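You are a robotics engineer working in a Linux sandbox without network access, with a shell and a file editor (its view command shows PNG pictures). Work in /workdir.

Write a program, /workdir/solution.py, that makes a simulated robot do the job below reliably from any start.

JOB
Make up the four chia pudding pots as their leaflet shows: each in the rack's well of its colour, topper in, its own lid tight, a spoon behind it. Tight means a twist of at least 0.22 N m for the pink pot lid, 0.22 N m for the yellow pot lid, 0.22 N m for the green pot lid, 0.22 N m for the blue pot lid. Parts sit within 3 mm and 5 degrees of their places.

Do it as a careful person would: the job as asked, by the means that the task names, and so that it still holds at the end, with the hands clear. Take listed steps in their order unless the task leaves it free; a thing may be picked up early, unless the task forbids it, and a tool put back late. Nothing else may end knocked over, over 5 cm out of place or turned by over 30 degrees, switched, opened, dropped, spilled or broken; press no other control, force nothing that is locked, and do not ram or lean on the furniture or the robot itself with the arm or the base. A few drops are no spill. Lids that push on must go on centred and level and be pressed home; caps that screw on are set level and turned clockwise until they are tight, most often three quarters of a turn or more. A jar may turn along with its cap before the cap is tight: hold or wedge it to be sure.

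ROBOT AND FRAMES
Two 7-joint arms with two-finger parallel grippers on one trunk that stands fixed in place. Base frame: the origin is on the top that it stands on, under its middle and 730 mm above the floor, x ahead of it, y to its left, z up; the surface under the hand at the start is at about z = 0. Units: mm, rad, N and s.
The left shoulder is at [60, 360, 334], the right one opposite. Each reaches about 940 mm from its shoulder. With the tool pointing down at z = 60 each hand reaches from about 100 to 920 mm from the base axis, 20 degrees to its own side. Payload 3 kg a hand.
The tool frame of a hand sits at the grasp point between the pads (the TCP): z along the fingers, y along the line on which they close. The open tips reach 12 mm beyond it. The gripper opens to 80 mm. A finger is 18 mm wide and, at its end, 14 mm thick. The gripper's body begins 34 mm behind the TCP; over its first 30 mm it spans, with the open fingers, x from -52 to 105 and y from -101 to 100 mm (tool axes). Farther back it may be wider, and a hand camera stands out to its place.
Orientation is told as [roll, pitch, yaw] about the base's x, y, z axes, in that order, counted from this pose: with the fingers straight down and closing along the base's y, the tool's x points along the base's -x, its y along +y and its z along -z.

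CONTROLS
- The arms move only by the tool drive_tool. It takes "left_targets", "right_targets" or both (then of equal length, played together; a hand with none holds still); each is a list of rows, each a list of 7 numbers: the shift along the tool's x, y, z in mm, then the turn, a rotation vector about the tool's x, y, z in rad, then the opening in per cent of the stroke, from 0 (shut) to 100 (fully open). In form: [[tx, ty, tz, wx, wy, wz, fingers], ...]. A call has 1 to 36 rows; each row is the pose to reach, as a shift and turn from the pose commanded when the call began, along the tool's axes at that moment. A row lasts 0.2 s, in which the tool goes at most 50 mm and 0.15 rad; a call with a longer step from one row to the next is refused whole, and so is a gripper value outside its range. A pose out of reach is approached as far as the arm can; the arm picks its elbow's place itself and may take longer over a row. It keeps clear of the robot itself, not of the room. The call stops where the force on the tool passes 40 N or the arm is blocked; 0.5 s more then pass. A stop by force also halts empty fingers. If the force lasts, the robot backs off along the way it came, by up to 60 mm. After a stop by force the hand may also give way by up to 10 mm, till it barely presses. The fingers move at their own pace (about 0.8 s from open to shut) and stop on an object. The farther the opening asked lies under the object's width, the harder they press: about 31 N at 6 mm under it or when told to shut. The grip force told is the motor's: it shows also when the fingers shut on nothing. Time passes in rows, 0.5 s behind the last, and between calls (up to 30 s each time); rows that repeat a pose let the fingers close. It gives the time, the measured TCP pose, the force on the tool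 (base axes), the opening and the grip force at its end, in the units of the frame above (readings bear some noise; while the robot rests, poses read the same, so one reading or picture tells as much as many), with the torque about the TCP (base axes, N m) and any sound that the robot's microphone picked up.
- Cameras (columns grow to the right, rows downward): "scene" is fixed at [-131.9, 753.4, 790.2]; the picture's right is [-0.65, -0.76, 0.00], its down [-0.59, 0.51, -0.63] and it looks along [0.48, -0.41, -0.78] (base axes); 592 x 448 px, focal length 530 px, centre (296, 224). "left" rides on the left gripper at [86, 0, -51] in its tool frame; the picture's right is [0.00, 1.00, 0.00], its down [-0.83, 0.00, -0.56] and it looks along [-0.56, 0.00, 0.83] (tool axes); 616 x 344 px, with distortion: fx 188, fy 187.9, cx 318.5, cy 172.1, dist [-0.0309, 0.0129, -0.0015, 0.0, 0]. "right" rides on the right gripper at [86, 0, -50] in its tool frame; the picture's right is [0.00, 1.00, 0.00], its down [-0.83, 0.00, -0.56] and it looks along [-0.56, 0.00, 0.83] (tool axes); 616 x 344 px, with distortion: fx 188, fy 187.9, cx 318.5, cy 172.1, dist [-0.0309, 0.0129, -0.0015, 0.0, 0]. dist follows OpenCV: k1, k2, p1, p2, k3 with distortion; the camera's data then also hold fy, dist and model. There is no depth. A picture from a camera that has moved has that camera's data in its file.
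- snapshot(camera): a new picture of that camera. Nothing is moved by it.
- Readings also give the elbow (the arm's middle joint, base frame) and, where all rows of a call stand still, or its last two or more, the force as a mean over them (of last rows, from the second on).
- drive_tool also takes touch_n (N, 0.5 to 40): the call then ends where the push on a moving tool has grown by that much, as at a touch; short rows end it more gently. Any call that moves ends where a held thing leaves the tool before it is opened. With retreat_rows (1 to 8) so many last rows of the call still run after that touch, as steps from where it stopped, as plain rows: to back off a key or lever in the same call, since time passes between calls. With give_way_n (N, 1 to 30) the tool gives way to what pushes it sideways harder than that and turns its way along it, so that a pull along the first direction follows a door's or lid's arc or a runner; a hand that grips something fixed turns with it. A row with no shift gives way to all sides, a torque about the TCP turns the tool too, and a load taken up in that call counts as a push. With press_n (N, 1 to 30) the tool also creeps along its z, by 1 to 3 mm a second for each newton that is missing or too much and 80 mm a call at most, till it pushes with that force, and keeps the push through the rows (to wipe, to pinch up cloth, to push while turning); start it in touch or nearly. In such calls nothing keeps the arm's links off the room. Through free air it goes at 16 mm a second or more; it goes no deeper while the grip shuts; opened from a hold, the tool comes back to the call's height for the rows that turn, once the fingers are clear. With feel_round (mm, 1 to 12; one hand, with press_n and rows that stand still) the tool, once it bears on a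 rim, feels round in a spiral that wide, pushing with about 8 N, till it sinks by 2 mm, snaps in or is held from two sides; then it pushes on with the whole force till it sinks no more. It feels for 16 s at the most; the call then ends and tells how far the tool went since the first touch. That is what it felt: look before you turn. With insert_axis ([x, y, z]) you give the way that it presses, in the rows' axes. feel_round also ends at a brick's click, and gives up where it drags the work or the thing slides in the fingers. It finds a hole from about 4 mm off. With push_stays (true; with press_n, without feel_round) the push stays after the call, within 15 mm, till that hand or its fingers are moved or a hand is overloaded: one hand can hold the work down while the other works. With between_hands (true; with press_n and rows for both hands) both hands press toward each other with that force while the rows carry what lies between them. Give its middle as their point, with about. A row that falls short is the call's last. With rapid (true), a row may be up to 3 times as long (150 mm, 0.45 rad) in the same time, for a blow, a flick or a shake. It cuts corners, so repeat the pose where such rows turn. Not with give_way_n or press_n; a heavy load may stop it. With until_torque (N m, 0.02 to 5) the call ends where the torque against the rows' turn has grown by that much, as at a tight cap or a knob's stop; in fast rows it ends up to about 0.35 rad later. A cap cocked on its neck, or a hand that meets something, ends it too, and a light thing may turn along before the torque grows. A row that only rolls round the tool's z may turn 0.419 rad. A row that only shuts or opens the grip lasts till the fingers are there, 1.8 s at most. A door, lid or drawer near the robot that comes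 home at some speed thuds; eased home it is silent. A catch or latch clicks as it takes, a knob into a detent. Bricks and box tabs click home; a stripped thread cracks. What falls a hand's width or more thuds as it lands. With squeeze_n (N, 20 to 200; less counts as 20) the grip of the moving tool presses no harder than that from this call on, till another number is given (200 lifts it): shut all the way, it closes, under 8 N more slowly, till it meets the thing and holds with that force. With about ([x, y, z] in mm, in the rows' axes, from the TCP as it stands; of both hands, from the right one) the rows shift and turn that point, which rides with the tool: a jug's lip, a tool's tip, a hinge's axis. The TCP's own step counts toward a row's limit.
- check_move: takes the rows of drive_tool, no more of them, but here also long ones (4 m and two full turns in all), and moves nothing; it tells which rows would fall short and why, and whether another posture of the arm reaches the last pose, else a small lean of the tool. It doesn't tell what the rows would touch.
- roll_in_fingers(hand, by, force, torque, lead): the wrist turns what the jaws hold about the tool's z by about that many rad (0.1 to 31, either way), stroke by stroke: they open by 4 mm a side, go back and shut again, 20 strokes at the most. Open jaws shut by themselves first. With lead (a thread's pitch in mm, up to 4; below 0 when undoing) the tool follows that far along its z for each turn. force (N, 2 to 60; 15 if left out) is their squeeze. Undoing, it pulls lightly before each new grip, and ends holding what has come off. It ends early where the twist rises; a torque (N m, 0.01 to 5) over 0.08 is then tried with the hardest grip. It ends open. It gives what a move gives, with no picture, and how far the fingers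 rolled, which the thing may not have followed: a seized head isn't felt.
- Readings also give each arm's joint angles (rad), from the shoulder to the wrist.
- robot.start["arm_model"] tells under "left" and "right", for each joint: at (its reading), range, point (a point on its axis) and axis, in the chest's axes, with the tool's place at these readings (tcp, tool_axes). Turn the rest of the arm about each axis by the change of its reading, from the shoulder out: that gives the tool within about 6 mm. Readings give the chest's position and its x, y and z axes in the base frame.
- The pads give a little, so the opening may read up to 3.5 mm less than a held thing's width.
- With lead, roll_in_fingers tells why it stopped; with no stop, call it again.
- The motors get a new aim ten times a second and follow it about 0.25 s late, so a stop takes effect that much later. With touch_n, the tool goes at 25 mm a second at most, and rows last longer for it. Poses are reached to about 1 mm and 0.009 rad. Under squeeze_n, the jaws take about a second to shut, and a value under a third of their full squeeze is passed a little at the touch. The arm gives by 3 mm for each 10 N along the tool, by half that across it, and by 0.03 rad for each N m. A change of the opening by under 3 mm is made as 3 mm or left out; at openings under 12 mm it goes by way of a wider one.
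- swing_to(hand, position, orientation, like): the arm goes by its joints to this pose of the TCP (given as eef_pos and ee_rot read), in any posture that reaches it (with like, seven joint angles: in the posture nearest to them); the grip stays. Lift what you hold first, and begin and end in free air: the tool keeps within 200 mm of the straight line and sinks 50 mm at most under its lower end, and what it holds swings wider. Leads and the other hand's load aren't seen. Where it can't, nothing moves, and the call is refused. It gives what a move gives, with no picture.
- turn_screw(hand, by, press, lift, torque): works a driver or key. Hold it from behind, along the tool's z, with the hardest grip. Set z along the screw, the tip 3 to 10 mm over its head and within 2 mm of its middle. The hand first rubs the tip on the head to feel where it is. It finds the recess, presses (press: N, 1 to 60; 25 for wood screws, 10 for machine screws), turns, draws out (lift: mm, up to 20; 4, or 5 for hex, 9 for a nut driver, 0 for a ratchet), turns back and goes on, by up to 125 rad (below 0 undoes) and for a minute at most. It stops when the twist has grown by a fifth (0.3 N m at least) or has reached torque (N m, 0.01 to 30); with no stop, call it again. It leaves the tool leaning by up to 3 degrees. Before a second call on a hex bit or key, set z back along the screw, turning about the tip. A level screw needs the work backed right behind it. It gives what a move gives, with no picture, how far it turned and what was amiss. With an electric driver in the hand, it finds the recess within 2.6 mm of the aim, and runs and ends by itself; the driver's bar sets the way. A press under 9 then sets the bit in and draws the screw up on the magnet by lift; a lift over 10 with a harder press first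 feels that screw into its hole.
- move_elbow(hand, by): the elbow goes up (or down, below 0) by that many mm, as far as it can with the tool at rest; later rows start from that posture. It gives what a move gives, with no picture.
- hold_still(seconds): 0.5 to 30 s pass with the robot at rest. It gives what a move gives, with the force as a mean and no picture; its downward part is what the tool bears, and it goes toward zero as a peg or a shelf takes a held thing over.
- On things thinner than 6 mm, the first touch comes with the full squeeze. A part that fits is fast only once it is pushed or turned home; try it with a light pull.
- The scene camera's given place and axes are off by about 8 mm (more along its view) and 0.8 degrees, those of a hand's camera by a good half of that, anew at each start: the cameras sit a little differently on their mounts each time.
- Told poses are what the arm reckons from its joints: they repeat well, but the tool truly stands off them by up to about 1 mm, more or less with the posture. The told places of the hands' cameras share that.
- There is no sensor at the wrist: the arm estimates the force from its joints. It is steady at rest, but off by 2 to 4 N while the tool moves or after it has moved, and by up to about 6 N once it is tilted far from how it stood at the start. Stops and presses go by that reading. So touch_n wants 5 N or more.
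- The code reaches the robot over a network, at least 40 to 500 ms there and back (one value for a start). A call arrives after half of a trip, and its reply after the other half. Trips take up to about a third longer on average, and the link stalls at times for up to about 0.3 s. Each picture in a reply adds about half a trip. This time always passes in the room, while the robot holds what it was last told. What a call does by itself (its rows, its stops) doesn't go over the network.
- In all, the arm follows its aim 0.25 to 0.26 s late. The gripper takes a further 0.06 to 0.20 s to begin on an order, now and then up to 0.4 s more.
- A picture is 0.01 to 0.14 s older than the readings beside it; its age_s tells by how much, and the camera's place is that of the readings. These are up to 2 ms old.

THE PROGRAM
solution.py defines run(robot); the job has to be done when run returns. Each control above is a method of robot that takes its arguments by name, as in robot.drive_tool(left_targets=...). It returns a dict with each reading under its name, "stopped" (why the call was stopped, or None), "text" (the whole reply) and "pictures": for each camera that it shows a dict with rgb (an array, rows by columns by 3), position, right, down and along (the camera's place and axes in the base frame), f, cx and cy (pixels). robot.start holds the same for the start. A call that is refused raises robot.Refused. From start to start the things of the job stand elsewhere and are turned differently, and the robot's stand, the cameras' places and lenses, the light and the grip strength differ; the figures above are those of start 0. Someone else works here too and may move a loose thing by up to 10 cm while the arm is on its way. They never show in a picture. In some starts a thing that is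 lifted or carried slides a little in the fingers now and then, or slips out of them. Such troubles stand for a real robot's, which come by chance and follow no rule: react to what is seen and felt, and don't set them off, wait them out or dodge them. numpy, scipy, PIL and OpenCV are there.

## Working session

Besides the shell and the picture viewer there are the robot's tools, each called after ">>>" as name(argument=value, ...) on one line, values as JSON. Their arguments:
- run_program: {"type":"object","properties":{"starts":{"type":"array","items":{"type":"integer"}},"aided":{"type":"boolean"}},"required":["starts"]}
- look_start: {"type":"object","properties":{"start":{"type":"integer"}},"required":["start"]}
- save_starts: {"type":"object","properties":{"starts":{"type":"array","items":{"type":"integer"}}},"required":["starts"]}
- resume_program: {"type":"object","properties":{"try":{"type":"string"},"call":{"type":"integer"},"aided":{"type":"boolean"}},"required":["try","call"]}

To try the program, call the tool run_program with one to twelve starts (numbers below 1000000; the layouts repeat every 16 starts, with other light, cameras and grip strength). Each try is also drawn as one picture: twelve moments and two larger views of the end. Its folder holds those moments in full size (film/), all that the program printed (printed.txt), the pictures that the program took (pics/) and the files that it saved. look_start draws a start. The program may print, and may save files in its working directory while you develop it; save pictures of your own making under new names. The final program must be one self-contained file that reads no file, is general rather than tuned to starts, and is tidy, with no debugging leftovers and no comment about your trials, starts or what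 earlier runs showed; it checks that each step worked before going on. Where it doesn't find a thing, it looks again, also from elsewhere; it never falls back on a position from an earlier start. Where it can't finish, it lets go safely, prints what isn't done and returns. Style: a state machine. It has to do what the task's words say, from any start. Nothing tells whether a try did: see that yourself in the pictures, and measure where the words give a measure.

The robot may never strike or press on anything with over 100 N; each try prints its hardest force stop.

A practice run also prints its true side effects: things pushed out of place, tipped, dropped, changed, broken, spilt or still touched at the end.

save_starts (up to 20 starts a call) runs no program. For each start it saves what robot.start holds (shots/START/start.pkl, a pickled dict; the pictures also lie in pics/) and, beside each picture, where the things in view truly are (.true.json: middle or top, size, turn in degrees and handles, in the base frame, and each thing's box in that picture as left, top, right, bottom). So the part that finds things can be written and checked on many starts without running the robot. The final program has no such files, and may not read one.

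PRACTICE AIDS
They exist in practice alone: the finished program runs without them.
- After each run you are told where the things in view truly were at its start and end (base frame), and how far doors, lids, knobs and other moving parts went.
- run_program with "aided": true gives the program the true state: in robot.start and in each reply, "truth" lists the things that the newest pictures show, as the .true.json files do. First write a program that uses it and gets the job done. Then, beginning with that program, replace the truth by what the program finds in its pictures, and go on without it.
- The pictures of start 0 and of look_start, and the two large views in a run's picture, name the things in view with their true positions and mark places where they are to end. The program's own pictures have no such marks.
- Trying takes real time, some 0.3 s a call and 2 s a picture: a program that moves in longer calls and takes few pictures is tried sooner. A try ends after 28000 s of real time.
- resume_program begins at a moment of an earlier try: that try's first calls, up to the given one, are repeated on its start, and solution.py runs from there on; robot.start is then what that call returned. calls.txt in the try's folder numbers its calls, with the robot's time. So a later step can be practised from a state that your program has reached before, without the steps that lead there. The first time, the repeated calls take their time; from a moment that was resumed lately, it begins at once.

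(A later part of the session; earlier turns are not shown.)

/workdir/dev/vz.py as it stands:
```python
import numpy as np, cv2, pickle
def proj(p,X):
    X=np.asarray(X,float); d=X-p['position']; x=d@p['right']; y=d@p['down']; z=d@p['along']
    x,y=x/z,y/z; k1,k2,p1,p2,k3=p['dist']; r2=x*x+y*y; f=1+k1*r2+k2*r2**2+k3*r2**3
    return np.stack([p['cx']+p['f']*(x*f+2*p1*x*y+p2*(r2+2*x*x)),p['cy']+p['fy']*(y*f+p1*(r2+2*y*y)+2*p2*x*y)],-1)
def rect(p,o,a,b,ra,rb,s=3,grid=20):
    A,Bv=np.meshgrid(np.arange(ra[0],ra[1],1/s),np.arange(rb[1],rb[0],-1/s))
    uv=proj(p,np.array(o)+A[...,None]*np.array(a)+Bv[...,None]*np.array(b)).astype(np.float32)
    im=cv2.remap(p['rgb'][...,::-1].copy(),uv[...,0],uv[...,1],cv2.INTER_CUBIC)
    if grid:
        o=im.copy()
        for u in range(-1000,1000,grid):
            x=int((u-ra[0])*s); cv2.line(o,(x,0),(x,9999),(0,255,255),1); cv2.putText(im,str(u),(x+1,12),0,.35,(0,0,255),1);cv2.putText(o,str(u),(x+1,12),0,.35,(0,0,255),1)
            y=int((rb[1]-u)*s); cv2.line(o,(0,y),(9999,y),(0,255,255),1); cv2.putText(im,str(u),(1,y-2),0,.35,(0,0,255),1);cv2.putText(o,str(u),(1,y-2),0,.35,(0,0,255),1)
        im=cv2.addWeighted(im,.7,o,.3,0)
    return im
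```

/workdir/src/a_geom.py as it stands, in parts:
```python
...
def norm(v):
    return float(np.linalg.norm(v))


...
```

>>> run_program(starts=[1001,1018,1035,1052,1069,1086,1103,1111], aided=true)

```text
start 1001: the program ran to its end; ended at 63 s after 25 calls; force stops 0; side effects: none; picture: runs/016_start1001/film.png
truly, at the start (base frame, mm): white pot rack middle [323.0, 350.0, 20.0], turned -90.0 degrees; pink pudding pot middle [393.0, 56.0, 39.0], turned -93.0 degrees; strawberry topper middle [95.0, 103.0, 13.0], turned -115.0 degrees; bamboo spoon middle [467.0, 411.0, 20.0], turned 90.0 degrees; yellow pudding pot middle [473.0, 572.0, 39.0], turned -122.0 degrees; granola topper middle [161.0, 510.0, 13.0], turned -113.0 degrees; bamboo spoon middle [467.0, 365.0, 20.0], turned 90.0 degrees; green pudding pot middle [327.0, 662.0, 39.0], turned -92.0 degrees; strawberry topper middle [321.0, 572.0, 13.0], turned -73.0 degrees; bamboo spoon middle [467.0, 319.0, 20.0], turned 90.0 degrees; blue pudding pot middle [492.0, 148.0, 39.0], turned -75.0 degrees; granola topper middle [332.0, 136.0, 13.0], turned -86.0 degrees; bamboo spoon middle [467.0, 273.0, 20.0], turned 90.0 degrees; pink pot lid middle [176.0, 628.0, 14.0], turned 97.0 degrees; yellow pot lid middle [184.0, 216.0, 14.0], turned -72.0 degrees; green pot lid middle [555.0, 43.0, 14.0], turned -69.0 degrees
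truly, at the end (base frame, mm): white pot rack middle [323.0, 350.0, 20.0], turned -90.0 degrees; pink pudding pot middle [393.0, 56.0, 39.0], turned -93.0 degrees; bamboo spoon middle [467.0, 411.0, 20.0], turned 90.0 degrees; yellow pudding pot middle [473.0, 572.0, 39.0], turned -122.0 degrees; granola topper middle [161.0, 510.0, 13.0], turned -113.0 degrees; bamboo spoon middle [467.0, 365.0, 20.0], turned 90.0 degrees; green pudding pot middle [327.0, 662.0, 39.0], turned -92.0 degrees; strawberry topper middle [321.0, 572.0, 13.0], turned -73.0 degrees; bamboo spoon middle [467.0, 319.0, 20.0], turned 90.0 degrees; blue pudding pot middle [492.0, 148.0, 39.0], turned -75.0 degrees; granola topper middle [332.0, 136.0, 13.0], turned -86.0 degrees; bamboo spoon middle [467.0, 273.0, 20.0], turned 90.0 degrees; pink pot lid middle [176.0, 628.0, 14.0], turned 97.0 degrees; yellow pot lid middle [184.0, 216.0, 14.0], turned -72.0 degrees; green pot lid middle [555.0, 43.0, 14.0], turned -69.0 degrees; grey spoon comb middle [452.0, 342.0, 10.0], turned -90.0 degrees
 r t 12.9 at [342.2 319.8 169.5] err [-0.8 -0.2 -0.5] y/l 2.1 10.0 F [0.9 0.7 0.6] M [-0.14 -0.05  0.01] w 80.0 stop None m 39 q [ 0.67  0.97  0.74  1.23 -0.46  1.22  1.32]
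 r t 18.1 at [344.2 300.1 170.4] err [1.2 0.1 0.4] y/l 92.0 9.8 F [ 0.2  0.6 -1.4] M [-0.11 -0.07 -0.06] w 80.0 stop None m 39 q [ 0.66  1.01  0.86  1.21 -0.76  1.41 -0.1 ]
 r t 23.0 at [342.6 339.7 169.4] err [-0.4 -0.3 -0.6] y/l -177.1 10.1 F [-0.7  1.7 -0.8] M [-0.18 -0.08 -0.02] w 80.0 stop None m 52 q [ 0.61  1.07  0.99  1.27 -1.07  1.25 -1.52]
 l t 49.0 at [343.5 220.  169.8] err [ 0.5  0.  -0.2] y/l -141.1 10.0 F [-1.3  0.7  1.5] M [-0.11 -0.21  0.16] w 80.0 stop None m 9 q [ 0.4  -0.42  0.11  3.02 -0.25  0.49 -1.74]
 l t 55.1 at [342.4 340.6 169.7] err [-0.6  0.6 -0.3] y/l -29.1 10.0 F [-1.1  0.9  1. ] M [-0.1  -0.29  0.02] w 80.0 stop None m 26 q [-0.08 -0.44  0.21  2.97  0.03  0.77 -0.42]
 l t 60.1 at [343.3 339.9 170.6] err [ 0.3 -0.1  0.6] y/l 61.2 20.1 F [ 1.2  1.4 -0.3] M [-0.14  0.24  0.04] w 80.0 stop None m 32 q [-0.24 -0.41  0.21  2.93  0.5   0.87  0.64]

start 1018: the program ran to its end; ended at 51 s after 25 calls; force stops 0; side effects: none; picture: runs/016_start1018/film.png
truly, at the start (base frame, mm): white pot rack middle [323.0, 350.0, 20.0], turned -90.0 degrees; pink pudding pot middle [345.0, 40.0, 39.0], turned -95.0 degrees; bamboo spoon middle [468.0, 425.0, 20.0], turned 86.0 degrees; yellow pudding pot middle [500.0, 567.0, 39.0], turned -99.0 degrees; granola topper middle [174.0, 485.0, 13.0], turned -77.0 degrees; bamboo spoon middle [466.0, 379.0, 20.0], turned 86.0 degrees; green pudding pot middle [365.0, 651.0, 39.0], turned -70.0 degrees; strawberry topper middle [232.0, 578.0, 13.0], turned -88.0 degrees; bamboo spoon middle [463.0, 333.0, 20.0], turned 86.0 degrees; blue pudding pot middle [462.0, 134.0, 39.0], turned -60.0 degrees; granola topper middle [362.0, 118.0, 13.0], turned -88.0 degrees; bamboo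 spoon middle [460.0, 287.0, 20.0], turned 86.0 degrees; pink pot lid middle [118.0, 635.0, 14.0], turned -112.0 degrees; green pot lid middle [554.0, 29.0, 14.0], turned -93.0 degrees; blue pot lid middle [469.0, 659.0, 14.0], turned 104.0 degrees; silver pole middle [413.0, -60.0, 80.0], turned -90.0 degrees
truly, at the end (base frame, mm): white pot rack middle [323.0, 350.0, 20.0], turned -90.0 degrees; pink pudding pot middle [345.0, 40.0, 39.0], turned -95.0 degrees; bamboo spoon middle [468.0, 425.0, 20.0], turned 86.0 degrees; yellow pudding pot middle [500.0, 567.0, 39.0], turned -99.0 degrees; granola topper middle [174.0, 485.0, 13.0], turned -77.0 degrees; bamboo spoon middle [466.0, 379.0, 20.0], turned 86.0 degrees; green pudding pot middle [365.0, 651.0, 39.0], turned -70.0 degrees; strawberry topper middle [232.0, 578.0, 13.0], turned -88.0 degrees; bamboo spoon middle [463.0, 333.0, 20.0], turned 86.0 degrees; blue pudding pot middle [462.0, 134.0, 39.0], turned -60.0 degrees; granola topper middle [362.0, 118.0, 13.0], turned -88.0 degrees; bamboo spoon middle [460.0, 287.0, 20.0], turned 86.0 degrees; pink pot lid middle [118.0, 635.0, 14.0], turned -112.0 degrees; yellow pot lid middle [127.0, 205.0, 14.0], turned -118.0 degrees; green pot lid middle [554.0, 29.0, 14.0], turned -93.0 degrees; blue pot lid middle [469.0, 659.0, 14.0], turned 104.0 degrees
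 r t 10.0 at [343.  318.8 169. ] err [ 0.  -1.2 -1. ] y/l 2.3 10.1 F [ 1.1 -0.5  0.3] M [0.19 0.05 0.01] w 80.0 stop None m 39 q [1.08 0.82 0.09 1.25 0.1  1.16 1.06]
 r t 14.1 at [343.4 301.  170. ] err [0.4 1.  0. ] y/l 92.0 10.0 F [-0.2  1.2  0.4] M [-0.22 -0.02  0.01] w 80.0 stop None m 38 q [ 1.    0.83  0.27  1.23 -0.28  1.27 -0.3 ]
 r t 18.2 at [343.2 340.  170.7] err [0.2 0.  0.7] y/l -177.1 10.2 F [0.1 0.  0.5] M [-0.07 -0.05 -0.06] w 80.0 stop None m 51 q [ 0.89  0.85  0.47  1.31 -0.6   1.05 -1.68]
 l t 40.5 at [344.  219.9 169.8] err [ 1.  -0.1 -0.2] y/l -141.7 10.1 F [ 0.6 -0.2  1.8] M [-0.13 -0.07  0.01] w 80.0 stop None m 9 q [ 0.35 -0.43  0.17  3.02 -0.2   0.48 -1.79]
 l t 45.8 at [342.2 340.  170.1] err [-0.8  0.   0.1] y/l -28.8 10.2 F [ 1.  -0.7  0.2] M [-0.13  0.07 -0.06] w 80.0 stop None m 27 q [-0.13 -0.45  0.28  2.96  0.08  0.78 -0.45]
 l t 49.9 at [343.1 340.1 169.6] err [ 0.1  0.1 -0.4] y/l 61.0 19.9 F [1.4 0.2 0.4] M [-0.06  0.17 -0.14] w 80.0 stop None m 31 q [-0.3  -0.41  0.27  2.93  0.53  0.88  0.6 ]

start 1035: the program ran to its end; ended at 57 s after 26 calls; force stops 0; side effects: none; picture: runs/016_start1035/film.png
truly, at the start (base frame, mm): white pot rack middle [323.0, 50.0, 20.0], turned -90.0 degrees; pink pudding pot middle [399.0, -269.0, 39.0], turned -103.0 degrees; strawberry topper middle [299.0, -242.0, 13.0], turned -85.0 degrees; bamboo spoon middle [452.0, 131.0, 20.0], turned 91.0 degrees; yellow pudding pot middle [483.0, 208.0, 39.0], turned -77.0 degrees; granola topper middle [214.0, 127.0, 13.0], turned -107.0 degrees; bamboo spoon middle [453.0, 85.0, 20.0], turned 91.0 degrees; green pudding pot middle [306.0, 354.0, 39.0], turned 125.0 degrees; strawberry topper middle [370.0, 268.0, 13.0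], turned -77.0 degrees; bamboo spoon middle [454.0, 39.0, 20.0], turned 91.0 degrees; blue pudding pot middle [441.0, -111.0, 39.0], turned -83.0 degrees; granola topper middle [336.0, -167.0, 13.0], turned -87.0 degrees; bamboo spoon middle [454.0, -7.0, 20.0], turned 91.0 degrees; pink pot lid middle [180.0, 259.0, 14.0], turned 25.0 degrees; yellow pot lid middle [185.0, -93.0, 14.0], turned -70.0 degrees; green pot lid middle [482.0, -194.0, 14.0], turned -88.0 degrees
truly, at the end (base frame, mm): white pot rack middle [323.0, 50.0, 20.0], turned -90.0 degrees; pink pudding pot middle [399.0, -269.0, 39.0], turned -103.0 degrees; strawberry topper middle [299.0, -242.0, 13.0], turned -85.0 degrees; bamboo spoon middle [452.0, 131.0, 20.0], turned 91.0 degrees; yellow pudding pot middle [483.0, 208.0, 39.0], turned -77.0 degrees; granola topper middle [214.0, 127.0, 13.0], turned -107.0 degrees; bamboo spoon middle [453.0, 85.0, 20.0], turned 91.0 degrees; green pudding pot middle [306.0, 354.0, 39.0], turned 125.0 degrees; strawberry topper middle [370.0, 268.0, 13.0], turned -77.0 degrees; bamboo spoon middle [454.0, 39.0, 20.0], turned 91.0 degrees; blue pudding pot middle [441.0, -111.0, 39.0], turned -83.0 degrees; granola topper middle [336.0, -167.0, 13.0], turned -87.0 degrees; bamboo spoon middle [454.0, -7.0, 20.0], turned 91.0 degrees; pink pot lid middle [180.0, 259.0, 14.0], turned 25.0 degrees; yellow pot lid middle [185.0, -93.0, 14.0], turned -70.0 degrees; green pot lid middle [482.0, -194.0, 14.0], turned -88.0 degrees
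 r t 11.1 at [343.5  39.3 170.7] err [ 0.5 -0.7  0.7] y/l -10.1 10.0 F [-0.2  0.2  0.8] M [ 0.05  0.13 -0.11] w 80.2 stop None m 90 q [0.21 0.16 0.7  2.37 0.08 0.74 1.03]
 r t 15.2 at [342.7  39.9 169.7] err [-0.3 -0.1 -0.3] y/l 79.4 10.0 F [-1.2 -0.2 -0.2] M [ 0.1  -0.01 -0.1 ] w 80.2 stop None m 167 q [ 0.13  0.23  0.85  2.3  -0.32  0.88 -0.18]
 r t 19.2 at [343.5  40.  169.5] err [ 0.5  0.  -0.5] y/l 169.8 9.9 F [-0.7  0.6  1. ] M [ 0.11  0.22 -0.12] w 80.2 stop None m 136 q [-0.06  0.16  1.02  2.45 -0.54  0.6  -1.57]
 l t 47.7 at [343.7  40.3 170. ] err [0.7 0.3 0. ] y/l -163.1 9.9 F [ 1.1 -0.4 -2. ] M [ 0.35 -0.12  0.08] w 80.2 stop None m 120 q [ 0.61 -0.08  0.26  2.67 -0.29  0.5  -1.73]
 l t 51.8 at [342.7  39.5 169.7] err [-0.3 -0.5 -0.3] y/l -74.0 9.8 F [ 0.3 -2.2  1.4] M [ 0.21  0.05 -0.06] w 80.2 stop None m 161 q [ 0.56 -0.01  0.3   2.52 -0.1   0.78 -0.35]
 l t 55.8 at [343.2  41.  169.8] err [ 0.2  1.  -0.2] y/l 16.9 10.0 F [ 0.5 -2.   1.2] M [ 0.29 -0.12 -0.12] w 80.2 stop None m 90 q [ 0.52 -0.04  0.29  2.57  0.25  0.7   0.9 ]

start 1052: the program ran to its end; ended at 57 s after 26 calls; force stops 0; side effects: none; picture: runs/016_start1052/film.png
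truly, at the start (base frame, mm): white pot rack middle [336.0, 51.0, 20.0], turned -90.0 degrees; pink pudding pot middle [381.0, -257.0, 39.0], turned -86.0 degrees; strawberry topper middle [133.0, -224.0, 13.0], turned -61.0 degrees; bamboo spoon middle [471.0, 119.0, 20.0], turned 90.0 degrees; yellow pudding pot middle [483.0, 253.0, 39.0], turned -95.0 degrees; granola topper middle [184.0, 194.0, 13.0], turned -105.0 degrees; bamboo spoon middle [471.0, 73.0, 20.0], turned 90.0 degrees; green pudding pot middle [347.0, 352.0, 39.0], turned -102.0 degrees; strawberry topper middle [329.0, 271.0, 13.0], turned -79.0 degrees; bamboo spoon middle [471.0, 27.0, 20.0], turned 90.0 degrees; blue pudding pot middle [462.0, -135.0, 39.0], turned -97.0 degrees; granola topper middle [319.0, -165.0, 13.0], turned -95.0 degrees; bamboo spoon middle [471.0, -19.0, 20.0], turned 90.0 degrees; pink pot lid middle [193.0, 352.0, 14.0], turned -54.0 degrees; yellow pot lid middle [206.0, -96.0, 14.0], turned 174.0 degrees; green pot lid middle [504.0, -256.0, 14.0], turned -96.0 degrees
truly, at the end (base frame, mm): white pot rack middle [336.0, 51.0, 20.0], turned -90.0 degrees; pink pudding pot middle [381.0, -257.0, 39.0], turned -86.0 degrees; strawberry topper middle [133.0, -224.0, 13.0], turned -61.0 degrees; bamboo spoon middle [471.0, 119.0, 20.0], turned 90.0 degrees; yellow pudding pot middle [483.0, 253.0, 39.0], turned -95.0 degrees; granola topper middle [184.0, 194.0, 13.0], turned -105.0 degrees; bamboo spoon middle [471.0, 73.0, 20.0], turned 90.0 degrees; green pudding pot middle [347.0, 352.0, 39.0], turned -102.0 degrees; strawberry topper middle [329.0, 271.0, 13.0], turned -79.0 degrees; bamboo spoon middle [471.0, 27.0, 20.0], turned 90.0 degrees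; blue pudding pot middle [462.0, -135.0, 39.0], turned -97.0 degrees; granola topper middle [319.0, -165.0, 13.0], turned -95.0 degrees; bamboo spoon middle [471.0, -19.0, 20.0], turned 90.0 degrees; pink pot lid middle [193.0, 352.0, 14.0], turned -54.0 degrees; yellow pot lid middle [206.0, -96.0, 14.0], turned 174.0 degrees; green pot lid middle [504.0, -256.0, 14.0], turned -96.0 degrees
 r t 11.8 at [355.2  41.4 169.9] err [-0.8  0.4 -0.1] y/l -11.4 10.5 F [-0.6 -1.   1.5] M [0.12 0.04 0.09] w 80.0 stop None m 90 q [0.6  0.15 0.3  2.34 0.18 0.75 0.96]
 r t 15.9 at [356.1  40.3 170.2] err [ 0.1 -0.7  0.2] y/l 78.4 9.9 F [ 0.8 -0.4 -0.6] M [-0.02  0.12  0.18] w 80.0 stop None m 167 q [ 0.55  0.18  0.4   2.28 -0.19  0.86 -0.28]
 r t 20.0 at [355.8  41.5 170.1] err [-0.2  0.5  0.1] y/l 168.6 9.9 F [ 0.7 -1.6 -0.5] M [ 0.1   0.   -0.07] w 80.0 stop None m 137 q [ 0.44  0.11  0.51  2.43 -0.4   0.57 -1.66]
 l t 47.5 at [356.7  41.3 170. ] err [0.7 0.3 0. ] y/l -162.2 10.0 F [-0.3 -2.7 -0.8] M [0.4  0.03 0.01] w 80.0 stop None m 127 q [ 0.58 -0.06  0.26  2.65 -0.3   0.5  -1.73]
 l t 51.6 at [356.3  41.  170.1] err [0.3 0.  0.1] y/l -72.2 9.7 F [ 0.7 -3.3 -0.8] M [0.28 0.1  0.05] w 80.0 stop None m 161 q [ 0.55  0.01  0.29  2.5  -0.1   0.79 -0.34]
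 l t 55.8 at [355.7  40.9 170.1] err [-0.3 -0.1  0.1] y/l 17.9 10.0 F [ 1.1 -1.6 -1.5] M [ 0.15  0.09 -0.02] w 80.0 stop None m 91 q [ 0.52 -0.02  0.27  2.55  0.25  0.7   0.9 ]

start 1069: the program ran to its end; ended at 63 s after 25 calls; force stops 0; side effects: none; picture: runs/016_start1069/film.png
truly, at the start (base frame, mm): white pot rack middle [334.0, 347.0, 20.0], turned -90.0 degrees; pink pudding pot middle [330.0, 36.0, 39.0], turned -97.0 degrees; strawberry topper middle [119.0, 66.0, 13.0], turned -91.0 degrees; bamboo spoon middle [470.0, 419.0, 20.0], turned 90.0 degrees; yellow pudding pot middle [457.0, 559.0, 39.0], turned -106.0 degrees; bamboo spoon middle [470.0, 373.0, 20.0], turned 90.0 degrees; green pudding pot middle [365.0, 673.0, 39.0], turned -68.0 degrees; strawberry topper middle [363.0, 576.0, 13.0], turned 120.0 degrees; bamboo spoon middle [470.0, 327.0, 20.0], turned 90.0 degrees; blue pudding pot middle [488.0, 185.0, 39.0], turned -116.0 degrees; granola topper middle [397.0, 117.0, 13.0], turned -175.0 degrees; bamboo spoon middle [470.0, 281.0, 20.0], turned 90.0 degrees; pink pot lid middle [217.0, 541.0, 14.0], turned -28.0 degrees; yellow pot lid middle [185.0, 162.0, 14.0], turned -79.0 degrees; green pot lid middle [498.0, 11.0, 14.0], turned 98.0 degrees; blue pot lid middle [544.0, 618.0, 14.0], turned -95.0 degrees
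truly, at the end (base frame, mm): white pot rack middle [334.0, 347.0, 20.0], turned -90.0 degrees; pink pudding pot middle [330.0, 36.0, 39.0], turned -97.0 degrees; strawberry topper middle [119.0, 66.0, 13.0], turned -91.0 degrees; bamboo spoon middle [470.0, 419.0, 20.0], turned 90.0 degrees; yellow pudding pot middle [457.0, 559.0, 39.0], turned -106.0 degrees; granola topper middle [114.0, 486.0, 13.0], turned -91.0 degrees; bamboo spoon middle [470.0, 373.0, 20.0], turned 90.0 degrees; green pudding pot middle [365.0, 673.0, 39.0], turned -68.0 degrees; strawberry topper middle [363.0, 576.0, 13.0], turned 120.0 degrees; bamboo spoon middle [470.0, 327.0, 20.0], turned 90.0 degrees; blue pudding pot middle [488.0, 185.0, 39.0], turned -116.0 degrees; granola topper middle [397.0, 117.0, 13.0], turned -175.0 degrees; bamboo spoon middle [470.0, 281.0, 20.0], turned 90.0 degrees; pink pot lid middle [217.0, 541.0, 14.0], turned -28.0 degrees; yellow pot lid middle [185.0, 162.0, 14.0], turned -79.0 degrees; green pot lid middle [498.0, 11.0, 14.0], turned 98.0 degrees
 r t 13.1 at [354.3 316.4 169.7] err [ 0.3 -0.6 -0.3] y/l 1.6 10.0 F [-0.4 -0.2  0.1] M [ 0.12  0.03 -0.05] w 80.0 stop None m 37 q [1.05 0.83 0.11 1.23 0.08 1.17 1.07]
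 r t 18.0 at [353.7 297.2 170.2] err [-0.3  0.2  0.2] y/l 90.8 10.1 F [-1.4  1.  -0.1] M [-0.18 -0.11 -0.07] w 80.0 stop None m 37 q [ 0.98  0.84  0.28  1.22 -0.29  1.28 -0.29]
 r t 23.0 at [354.2 336.6 169.7] err [ 0.2 -0.4 -0.3] y/l -178.0 10.2 F [-0.8 -1.1  0. ] M [ 0.04 -0.16 -0.1 ] w 80.0 stop None m 51 q [ 0.87  0.86  0.48  1.3  -0.61  1.05 -1.68]
 l t 49.1 at [353.6 216.7 170.3] err [-0.4 -0.3  0.3] y/l -141.2 9.9 F [-0.6 -0.6  0.5] M [ 0.03 -0.15  0.14] w 80.0 stop None m 20 q [ 0.26 -0.4   0.28  2.99 -0.12  0.48 -1.84]
 l t 55.4 at [354.3 337.2 170.2] err [0.3 0.2 0.2] y/l -29.3 9.9 F [ 0.9 -1.1  0. ] M [-0.04 -0.28  0.05] w 80.0 stop None m 38 q [-0.25 -0.42  0.41  2.93  0.14  0.77 -0.5 ]
 l t 60.4 at [353.9 337.5 169.8] err [-0.1  0.5 -0.2] y/l 60.5 20.0 F [ 0.3  0.5 -1. ] M [-0.26  0.05  0.09] w 80.0 stop None m 43 q [-0.44 -0.39  0.43  2.89  0.59  0.9   0.56]

start 1086: the program ran to its end; ended at 51 s after 25 calls; force stops 0; side effects: none; picture: runs/016_start1086/film.png
truly, at the start (base frame, mm): white pot rack middle [323.0, 350.0, 20.0], turned -90.0 degrees; pink pudding pot middle [331.0, 32.0, 39.0], turned -91.0 degrees; strawberry topper middle [149.0, 45.0, 13.0], turned -81.0 degrees; bamboo spoon middle [456.0, 421.0, 20.0], turned 91.0 degrees; yellow pudding pot middle [464.0, 571.0, 39.0], turned -64.0 degrees; granola topper middle [180.0, 489.0, 13.0], turned -67.0 degrees; bamboo spoon middle [457.0, 375.0, 20.0], turned 91.0 degrees; green pudding pot middle [368.0, 661.0, 39.0], turned -68.0 degrees; strawberry topper middle [209.0, 572.0, 13.0], turned -88.0 degrees; bamboo spoon middle [458.0, 329.0, 20.0], turned 91.0 degrees; blue pudding pot middle [457.0, 195.0, 39.0], turned -102.0 degrees; granola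 topper middle [330.0, 110.0, 13.0], turned -73.0 degrees; bamboo spoon middle [458.0, 283.0, 20.0], turned 91.0 degrees; pink pot lid middle [141.0, 664.0, 14.0], turned -64.0 degrees; yellow pot lid middle [137.0, 177.0, 14.0], turned -104.0 degrees; green pot lid middle [524.0, 76.0, 14.0], turned -30.0 degrees
truly, at the end (base frame, mm): white pot rack middle [323.0, 350.0, 20.0], turned -90.0 degrees; pink pudding pot middle [331.0, 32.0, 39.0], turned -91.0 degrees; strawberry topper middle [149.0, 45.0, 13.0], turned -81.0 degrees; bamboo spoon middle [456.0, 421.0, 20.0], turned 91.0 degrees; yellow pudding pot middle [464.0, 571.0, 39.0], turned -64.0 degrees; granola topper middle [180.0, 489.0, 13.0], turned -67.0 degrees; bamboo spoon middle [457.0, 375.0, 20.0], turned 91.0 degrees; green pudding pot middle [368.0, 661.0, 39.0], turned -68.0 degrees; strawberry topper middle [209.0, 572.0, 13.0], turned -88.0 degrees; bamboo spoon middle [458.0, 329.0, 20.0], turned 91.0 degrees; blue pudding pot middle [457.0, 195.0, 39.0], turned -102.0 degrees; granola topper middle [330.0, 110.0, 13.0], turned -73.0 degrees; bamboo spoon middle [458.0, 283.0, 20.0], turned 91.0 degrees; pink pot lid middle [141.0, 664.0, 14.0], turned -64.0 degrees; yellow pot lid middle [137.0, 177.0, 14.0], turned -104.0 degrees; green pot lid middle [524.0, 76.0, 14.0], turned -30.0 degrees
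 r t 10.2 at [343.5 320.7 170.8] err [0.5 0.7 0.8] y/l 2.2 10.0 F [0.8 0.2 0.8] M [-0.09 -0.07  0.12] w 80.0 stop None m 38 q [1.05 0.82 0.13 1.24 0.07 1.16 1.08]
 r t 14.2 at [343.5 300.6 169.9] err [ 0.5  0.6 -0.1] y/l 92.0 9.8 F [0.7 1.6 0. ] M [-0.08  0.06 -0.15] w 80.0 stop None m 39 q [ 0.98  0.83  0.3   1.24 -0.3   1.27 -0.29]
 r t 18.3 at [342.9 339.1 170.1] err [-0.1 -0.9  0.1] y/l -177.3 10.2 F [-0.3  0.1  0. ] M [ 0.12 -0.12  0.13] w 80.0 stop None m 51 q [ 0.87  0.86  0.5   1.31 -0.62  1.06 -1.67]
 l t 40.3 at [342.6 220.4 170. ] err [-0.4  0.4  0. ] y/l -141.3 10.2 F [-2.9  0.3  1.9] M [ 0.05 -0.27 -0.01] w 80.0 stop None m 8 q [ 0.38 -0.43  0.14  3.02 -0.23  0.49 -1.76]
 l t 45.5 at [343.5 340.4 169.8] err [ 0.5  0.4 -0.2] y/l -29.0 10.1 F [-2.5  1.9  0.9] M [-0.35 -0.35  0.02] w 80.0 stop None m 28 q [-0.1  -0.44  0.24  2.96  0.05  0.77 -0.44]
 l t 49.5 at [343.1 340.2 170.3] err [0.1 0.2 0.3] y/l 61.1 19.8 F [-4.9  1.6  1.6] M [-0.16 -0.51  0.2 ] w 80.0 stop None m 31 q [-0.3  -0.42  0.26  2.93  0.53  0.88  0.61]

start 1103: the program ran to its end; ended at 55 s after 26 calls; force stops 0; side effects: none; picture: runs/016_start1103/film.png
truly, at the start (base frame, mm): white pot rack middle [300.0, 50.0, 20.0], turned -89.0 degrees; pink pudding pot middle [325.0, -255.0, 39.0], turned -90.0 degrees; strawberry topper middle [177.0, -263.0, 13.0], turned 40.0 degrees; bamboo spoon middle [463.0, 152.0, 20.0], turned 77.0 degrees; yellow pudding pot middle [415.0, 266.0, 39.0], turned -102.0 degrees; granola topper middle [134.0, 144.0, 13.0], turned -55.0 degrees; bamboo spoon middle [453.0, 107.0, 20.0], turned 77.0 degrees; green pudding pot middle [324.0, 363.0, 39.0], turned -69.0 degrees; strawberry topper middle [327.0, 276.0,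 13.0], turned -109.0 degrees; bamboo spoon middle [442.0, 62.0, 20.0], turned 77.0 degrees; blue pudding pot middle [443.0, -121.0, 39.0], turned -94.0 degrees; granola topper middle [343.0, -172.0, 13.0], turned 108.0 degrees; bamboo spoon middle [432.0, 17.0, 20.0], turned 77.0 degrees; pink pot lid middle [220.0, 345.0, 14.0], turned -96.0 degrees; yellow pot lid middle [185.0, -146.0, 14.0], turned -118.0 degrees; green pot lid middle [505.0, -279.0, 14.0], turned -67.0 degrees
truly, at the end (base frame, mm): white pot rack middle [300.0, 50.0, 20.0], turned -89.0 degrees; pink pudding pot middle [325.0, -255.0, 39.0], turned -90.0 degrees; strawberry topper middle [177.0, -263.0, 13.0], turned 40.0 degrees; bamboo spoon middle [463.0, 152.0, 20.0], turned 77.0 degrees; yellow pudding pot middle [415.0, 266.0, 39.0], turned -102.0 degrees; granola topper middle [134.0, 144.0, 13.0], turned -55.0 degrees; bamboo spoon middle [453.0, 107.0, 20.0], turned 77.0 degrees; green pudding pot middle [324.0, 363.0, 39.0], turned -69.0 degrees; strawberry topper middle [327.0, 276.0, 13.0], turned -109.0 degrees; bamboo spoon middle [442.0, 62.0, 20.0], turned 77.0 degrees; blue pudding pot middle [443.0, -121.0, 39.0], turned -94.0 degrees; granola topper middle [343.0, -172.0, 13.0], turned 108.0 degrees; bamboo spoon middle [432.0, 17.0, 20.0], turned 77.0 degrees; pink pot lid middle [220.0, 345.0, 14.0], turned -96.0 degrees; yellow pot lid middle [185.0, -146.0, 14.0], turned -118.0 degrees; green pot lid middle [505.0, -279.0, 14.0], turned -67.0 degrees
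 r t 11.3 at [320.5  40.7 169.8] err [ 0.5  0.7 -0.2] y/l -7.9 9.9 F [0.8 0.6 0.9] M [-0.15  0.08 -0.17] w 80.0 stop None m 90 q [0.64 0.1  0.32 2.41 0.19 0.72 0.94]
 r t 15.2 at [319.9  39.5 169.2] err [-0.1 -0.5 -0.8] y/l 81.8 10.0 F [ 0.2  1.  -0.5] M [-0.05  0.02 -0.44] w 80.0 stop None m 165 q [ 0.61  0.13  0.4   2.35 -0.16  0.84 -0.3 ]
 r t 19.1 at [319.7  40.1 171.2] err [-0.3  0.1  1.2] y/l 172.0 9.9 F [ 1.1  0.5 -1. ] M [-0.25  0.17 -0.29] w 80.0 stop None m 136 q [ 0.53  0.05  0.48  2.5  -0.35  0.56 -1.69]
 l t 45.5 at [320.3  40.9 168.9] err [ 0.3  0.9 -1.1] y/l -165.9 9.9 F [0.1 1.  0.5] M [-0.21 -0.02 -0.06] w 80.0 stop None m 104 q [ 0.68 -0.12  0.23  2.72 -0.28  0.48 -1.74]
 l t 49.4 at [320.2  39.3 170.3] err [ 0.2 -0.7  0.3] y/l -75.9 10.2 F [ 0.4 -0.3 -1. ] M [0.06 0.1  0.01] w 80.0 stop None m 154 q [ 0.61 -0.04  0.31  2.56 -0.09  0.78 -0.35]
 l t 53.3 at [320.6  40.5 170.5] err [0.6 0.5 0.5] y/l 14.1 10.2 F [-0.1 -0.1 -0.5] M [ 0.08 -0.08  0.23] w 80.0 stop None m 92 q [ 0.55 -0.08  0.3   2.62  0.29  0.7   0.87]

start 1111: the program ran to its end; ended at 61 s after 26 calls; force stops 0; side effects: none; picture: runs/016_start1111/film.png
truly, at the start (base frame, mm): white pot rack middle [273.0, 100.0, 20.0], turned -90.0 degrees; pink pudding pot middle [271.0, -204.0, 39.0], turned -111.0 degrees; strawberry topper middle [89.0, -203.0, 13.0], turned -65.0 degrees; bamboo spoon middle [421.0, 191.0, 20.0], turned 87.0 degrees; yellow pudding pot middle [407.0, 286.0, 39.0], turned -120.0 degrees; granola topper middle [72.0, 212.0, 13.0], turned -61.0 degrees; bamboo spoon middle [419.0, 145.0, 20.0], turned 87.0 degrees; green pudding pot middle [306.0, 407.0, 39.0], turned -61.0 degrees; strawberry topper middle [165.0, 243.0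, 13.0], turned -76.0 degrees; bamboo spoon middle [416.0, 99.0, 20.0], turned 87.0 degrees; blue pudding pot middle [436.0, -60.0, 39.0], turned -120.0 degrees; granola topper middle [313.0, -120.0, 13.0], turned -86.0 degrees; bamboo spoon middle [414.0, 53.0, 20.0], turned 87.0 degrees; pink pot lid middle [180.0, 381.0, 14.0], turned -90.0 degrees; yellow pot lid middle [106.0, -8.0, 14.0], turned -90.0 degrees; green pot lid middle [473.0, -194.0, 14.0], turned -71.0 degrees
truly, at the end (base frame, mm): white pot rack middle [273.0, 100.0, 20.0], turned -90.0 degrees; pink pudding pot middle [271.0, -204.0, 39.0], turned -111.0 degrees; bamboo spoon middle [421.0, 191.0, 20.0], turned 87.0 degrees; yellow pudding pot middle [407.0, 286.0, 39.0], turned -120.0 degrees; granola topper middle [72.0, 212.0, 13.0], turned -61.0 degrees; bamboo spoon middle [419.0, 145.0, 20.0], turned 87.0 degrees; green pudding pot middle [306.0, 407.0, 39.0], turned -61.0 degrees; strawberry topper middle [165.0, 243.0, 13.0], turned -76.0 degrees; bamboo spoon middle [416.0, 99.0, 20.0], turned 87.0 degrees; blue pudding pot middle [436.0, -60.0, 39.0], turned -120.0 degrees; granola topper middle [313.0, -120.0, 13.0], turned -86.0 degrees; bamboo spoon middle [414.0, 53.0, 20.0], turned 87.0 degrees; pink pot lid middle [180.0, 381.0, 14.0], turned -90.0 degrees; yellow pot lid middle [106.0, -8.0, 14.0], turned -90.0 degrees; green pot lid middle [473.0, -194.0, 14.0], turned -71.0 degrees; blue pot lid middle [506.0, 378.0, 14.0], turned -68.0 degrees
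 r t 13.1 at [293.3  90.1 170.1] err [0.3 0.1 0.1] y/l -2.3 10.0 F [ 1.3 -3.1  1.8] M [ 0.38  0.01 -0.04] w 80.0 stop None m 89 q [0.64 0.18 0.42 2.31 0.13 0.75 1.  ]
 r t 17.5 at [292.6  90.1 169.7] err [-0.4  0.1 -0.3] y/l 87.6 9.9 F [ 1.2 -2.4  1.3] M [ 0.2   0.09 -0.12] w 80.0 stop None m 167 q [ 0.59  0.22  0.53  2.24 -0.24  0.88 -0.25]
 r t 21.8 at [293.1  90.4 170.3] err [0.1 0.4 0.3] y/l 177.5 10.1 F [ 1.6 -1.3  0.5] M [ 0.22  0.15 -0.05] w 80.0 stop None m 137 q [ 0.44  0.15  0.66  2.4  -0.46  0.6  -1.62]
 l t 50.2 at [293.1  89.5 170.3] err [ 0.1 -0.5  0.3] y/l -164.4 10.3 F [-0.4 -0.5  0.7] M [0.22 0.02 0.18] w 80.0 stop None m 48 q [ 0.77 -0.29  0.12  2.9  -0.29  0.47 -1.73]
 l t 54.5 at [292.9  89.9 170. ] err [-0.1 -0.1  0. ] y/l -74.0 9.9 F [-0.4 -0.8 -0.6] M [ 0.01 -0.18  0.26] w 80.0 stop None m 99 q [ 0.61 -0.2   0.29  2.74 -0.01  0.76 -0.4 ]
 l t 58.8 at [292.5  90.7 170. ] err [-0.5  0.7  0. ] y/l 15.8 9.9 F [ 0.2 -0.3 -0.7] M [-0.09  0.1   0.16] w 80.0 stop None m 81 q [ 0.49 -0.24  0.35  2.79  0.37  0.7   0.8 ]
```

```bash
cd /workdir; python3 - <<'E'
import pickle,glob,cv2,numpy as np
rows=[]
for d in sorted(glob.glob('runs/016_*')):
    S=pickle.load(open(d+'/saved.pkl','rb'))
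    rows.append(np.hstack([cv2.resize(S[k]['pic']['rgb'][::-1,::-1,::-1],None,fx=.65,fy=.65,interpolation=cv2.INTER_AREA) for k in (0,3,4,6,7)]))
cv2.imwrite('v/a.png',np.vstack(rows))
E
```

```text
(no output)
```

View /workdir/v/a.png

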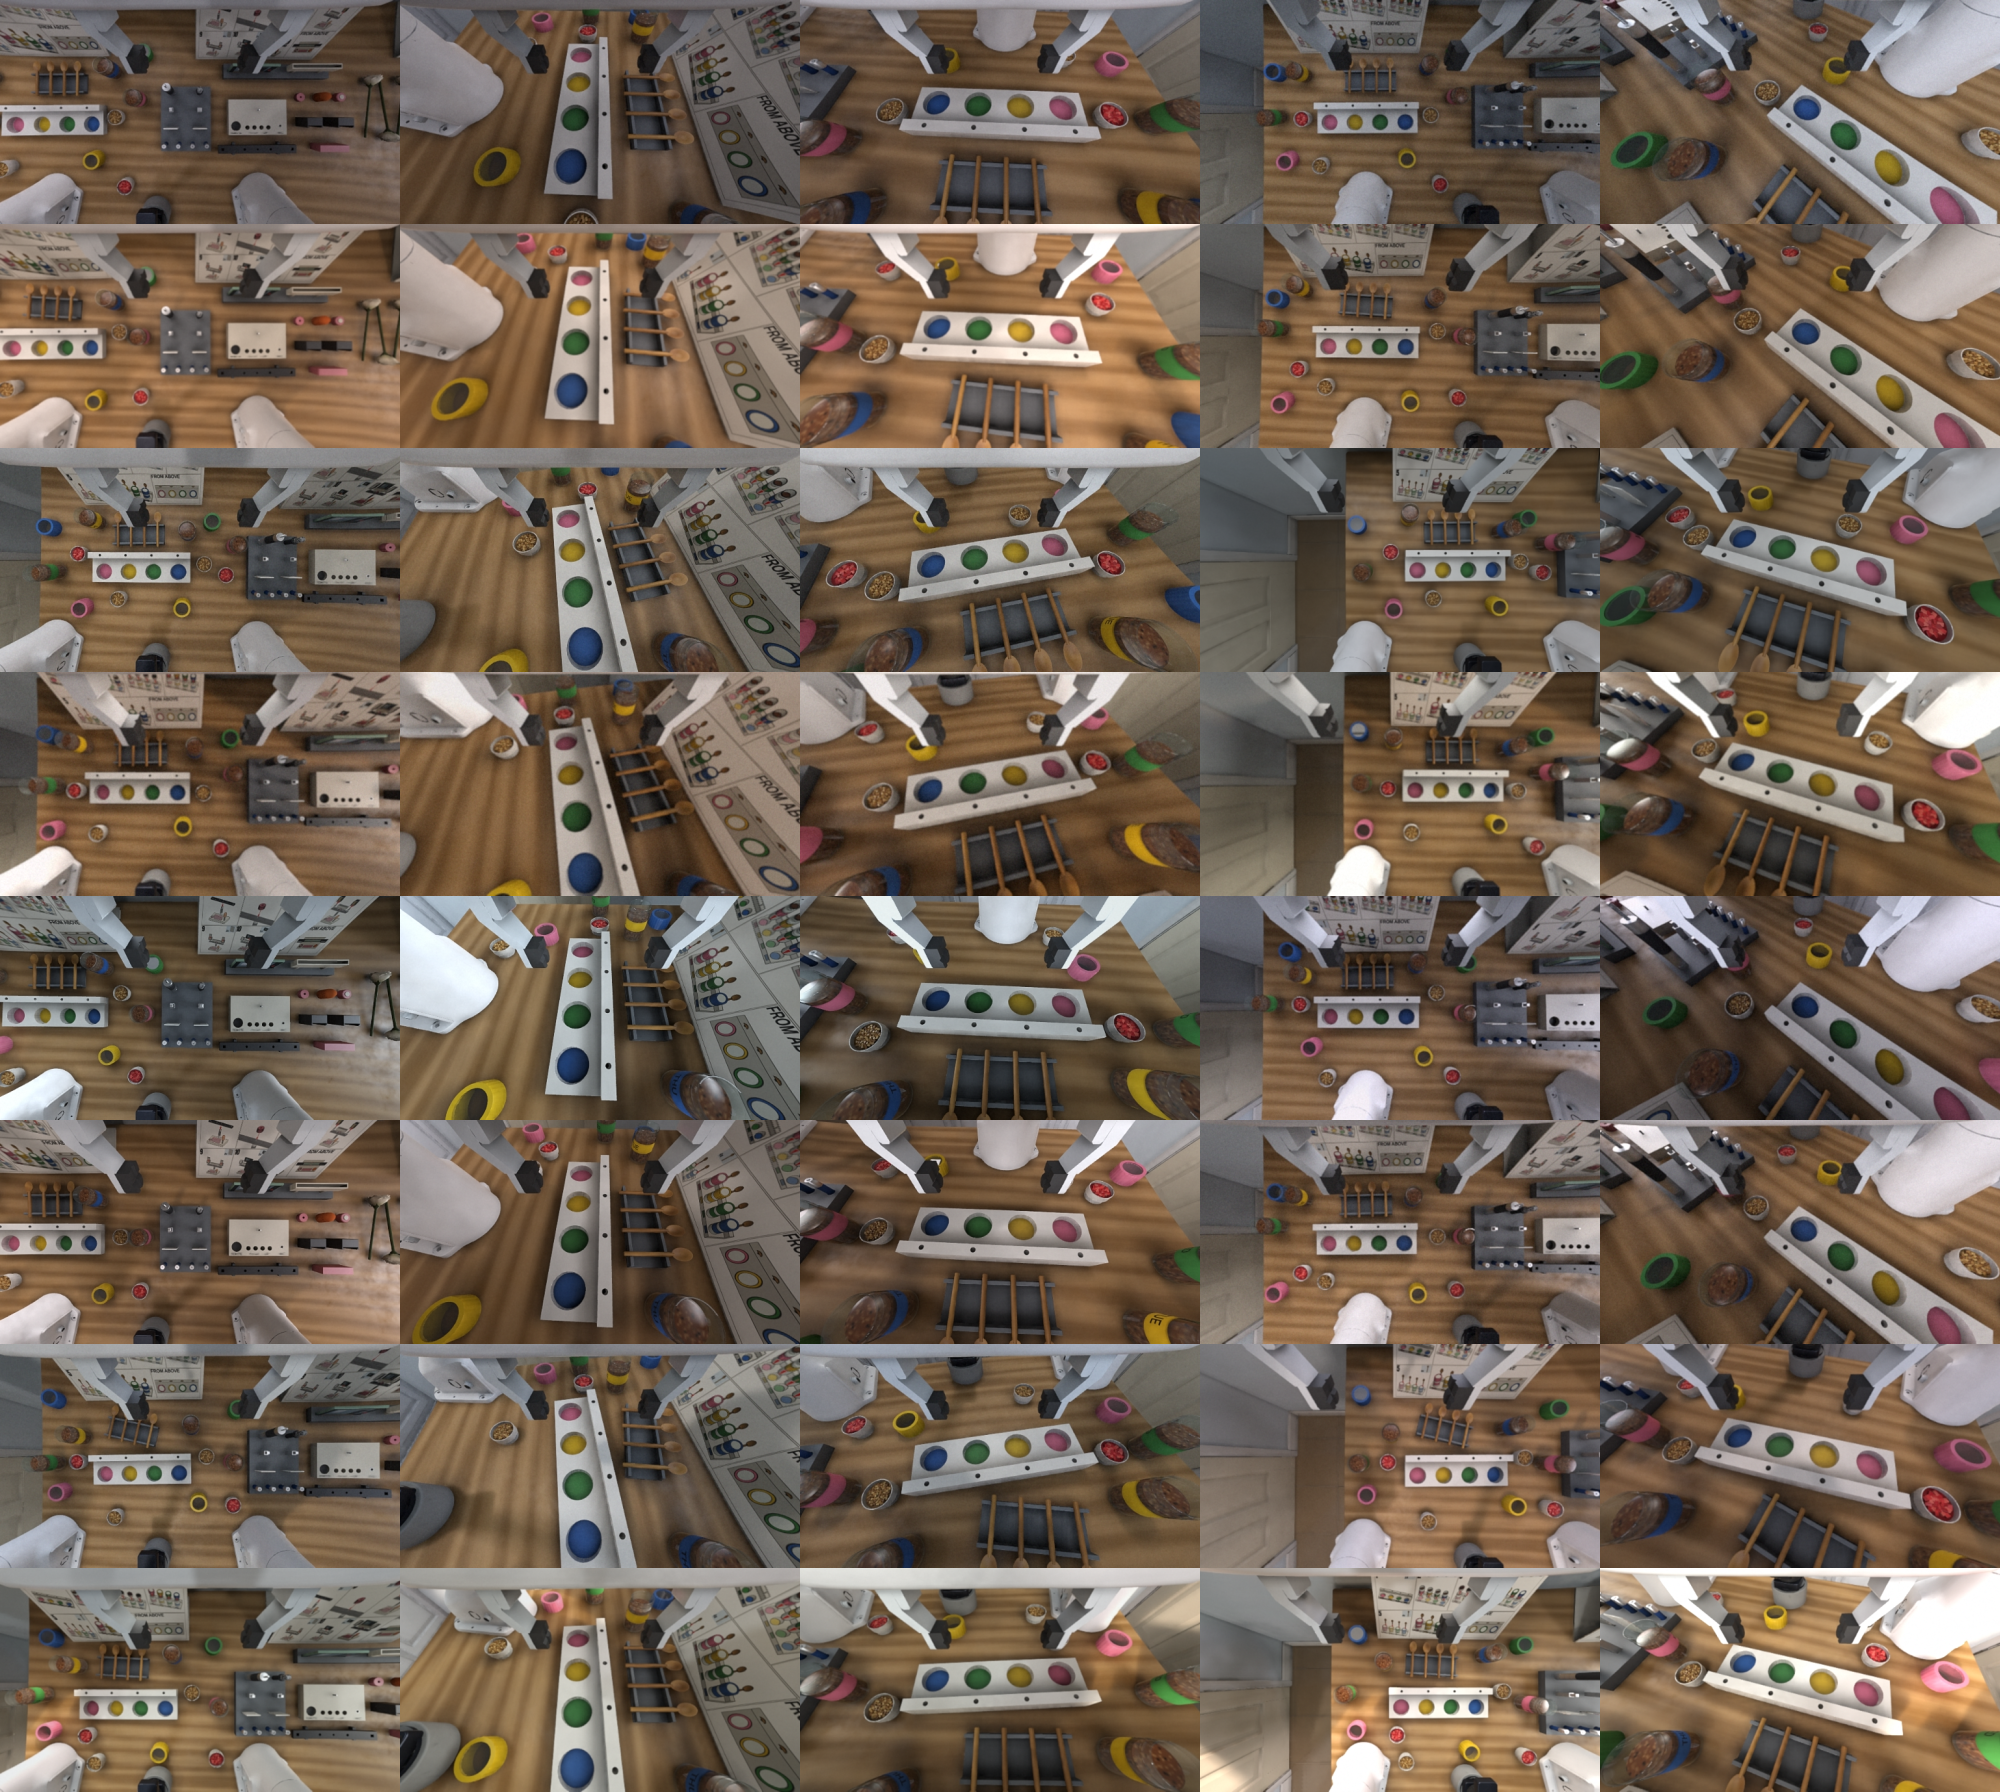

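```bash
cd /workdir; cat > dev/col.py <<'E'
import sys; sys.path.insert(0,'dev')
from vz import *
import glob
import matplotlib; matplotlib.use('Agg'); import matplotlib.pyplot as plt
fig,axs=plt.subplots(1,2,figsize=(19,9))
cols=dict(pink='hotpink',yellow='gold',green='g',blue='b',strawberry='r',granola='olive',white='k',wood='peru',pudding='saddlebrown',comb='c')
a=np.linspace(0,6.28,12,endpoint=False); C=np.stack([np.cos(a),np.sin(a),0*a],1)
for d in sorted(glob.glob('runs/016_*')):
    S=pickle.load(open(d+'/saved.pkl','rb'))
    for side in ('right','left'):
      allp=[]
      for s in S:
        if s['side']!=side: continue
        p=s['pic']; im=cv2.GaussianBlur(p['rgb'].astype(np.float32),(0,0),.8)
        def get(X):
            uv=proj(p,X); ok=(uv[:,0]>2)&(uv[:,0]<613)&(uv[:,1]>2)&(uv[:,1]<225)
            return im[uv[ok,1].round().astype(int),uv[ok,0].round().astype(int)]
        out=[]
        for t in s['truth']:
            c=np.array(t['centre'],float); n=t['name']; c0=c*[1,1,0]; k=n.split()[0]
            v=p['position']-c0; v[2]=0; dist=np.linalg.norm(v); v/=dist
            if 'lid' in n and 'pot' in n: out.append((k,get(c0+C*26+[0,0,28])))
            elif 'pudding pot' in n:
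                if dist>.6*p['position'][2]: out.append((k,get(c0+C[C@v>.5]*27+[0,0,40])))
                out.append(('pudding',get(c0+C[::3]*8+[0,0,58])))
            elif 'topper' in n: out.append((k,get(c0+C*10+[0,0,22])))
            elif 'rack' in n:
                out.append(('white',get(c0+np.array([[x,y,22] for x in (-35,0) for y in (-86,0,86)]))))
                out.append(('wood',get(c0+np.array([[x,y,0] for x in (-75,) for y in range(-150,150,30)]))))
                for k,y in zip(('pink','yellow','green','blue'),(129,43,-43,-129)): out.append((k,get(c0+C[::4]*4+[-15,y,10])))
            elif 'comb' in n: out.append(('comb',get(c0+np.array([[0,y,5] for y in (-46,0,46)]))))
        lc=lambda x:np.stack([np.log((x[:,0]+4)/(x[:,1]+4)),np.log((x[:,2]+4)/(x[:,1]+4))],1)
        W=[x for k,x in out if k=='white' and len(x)]
        if W: print(d[-4:],side,np.median(np.vstack(W),0).round(),np.median(lc(np.vstack(W)),0).round(2),np.median(np.vstack([x for k,x in out if k=='wood']),0).round()) if d[-4:] in('1052','1069') else 0
        allp+=out
      w=np.median(lc(np.vstack([x for k,x in allp if k=='white'])),0)
      for k,x in allp:
            if len(x): axs[0].scatter(*lc(x).T,c=cols[k],s=3); axs[1].scatter(*(lc(x)-w).T,c=cols[k],s=3)
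for ax in axs: ax.grid()
plt.tight_layout(); plt.savefig('v/a.png',dpi=100)
E
python3 dev/col.py
```

```text
Traceback (most recent call last):
  File "/workdir/dev/col.py", line 4, in <module>
    import matplotlib; matplotlib.use('Agg'); import matplotlib.pyplot as plt
    ^^^^^^^^^^^^^^^^^
ModuleNotFoundError: No module named 'matplotlib'
```

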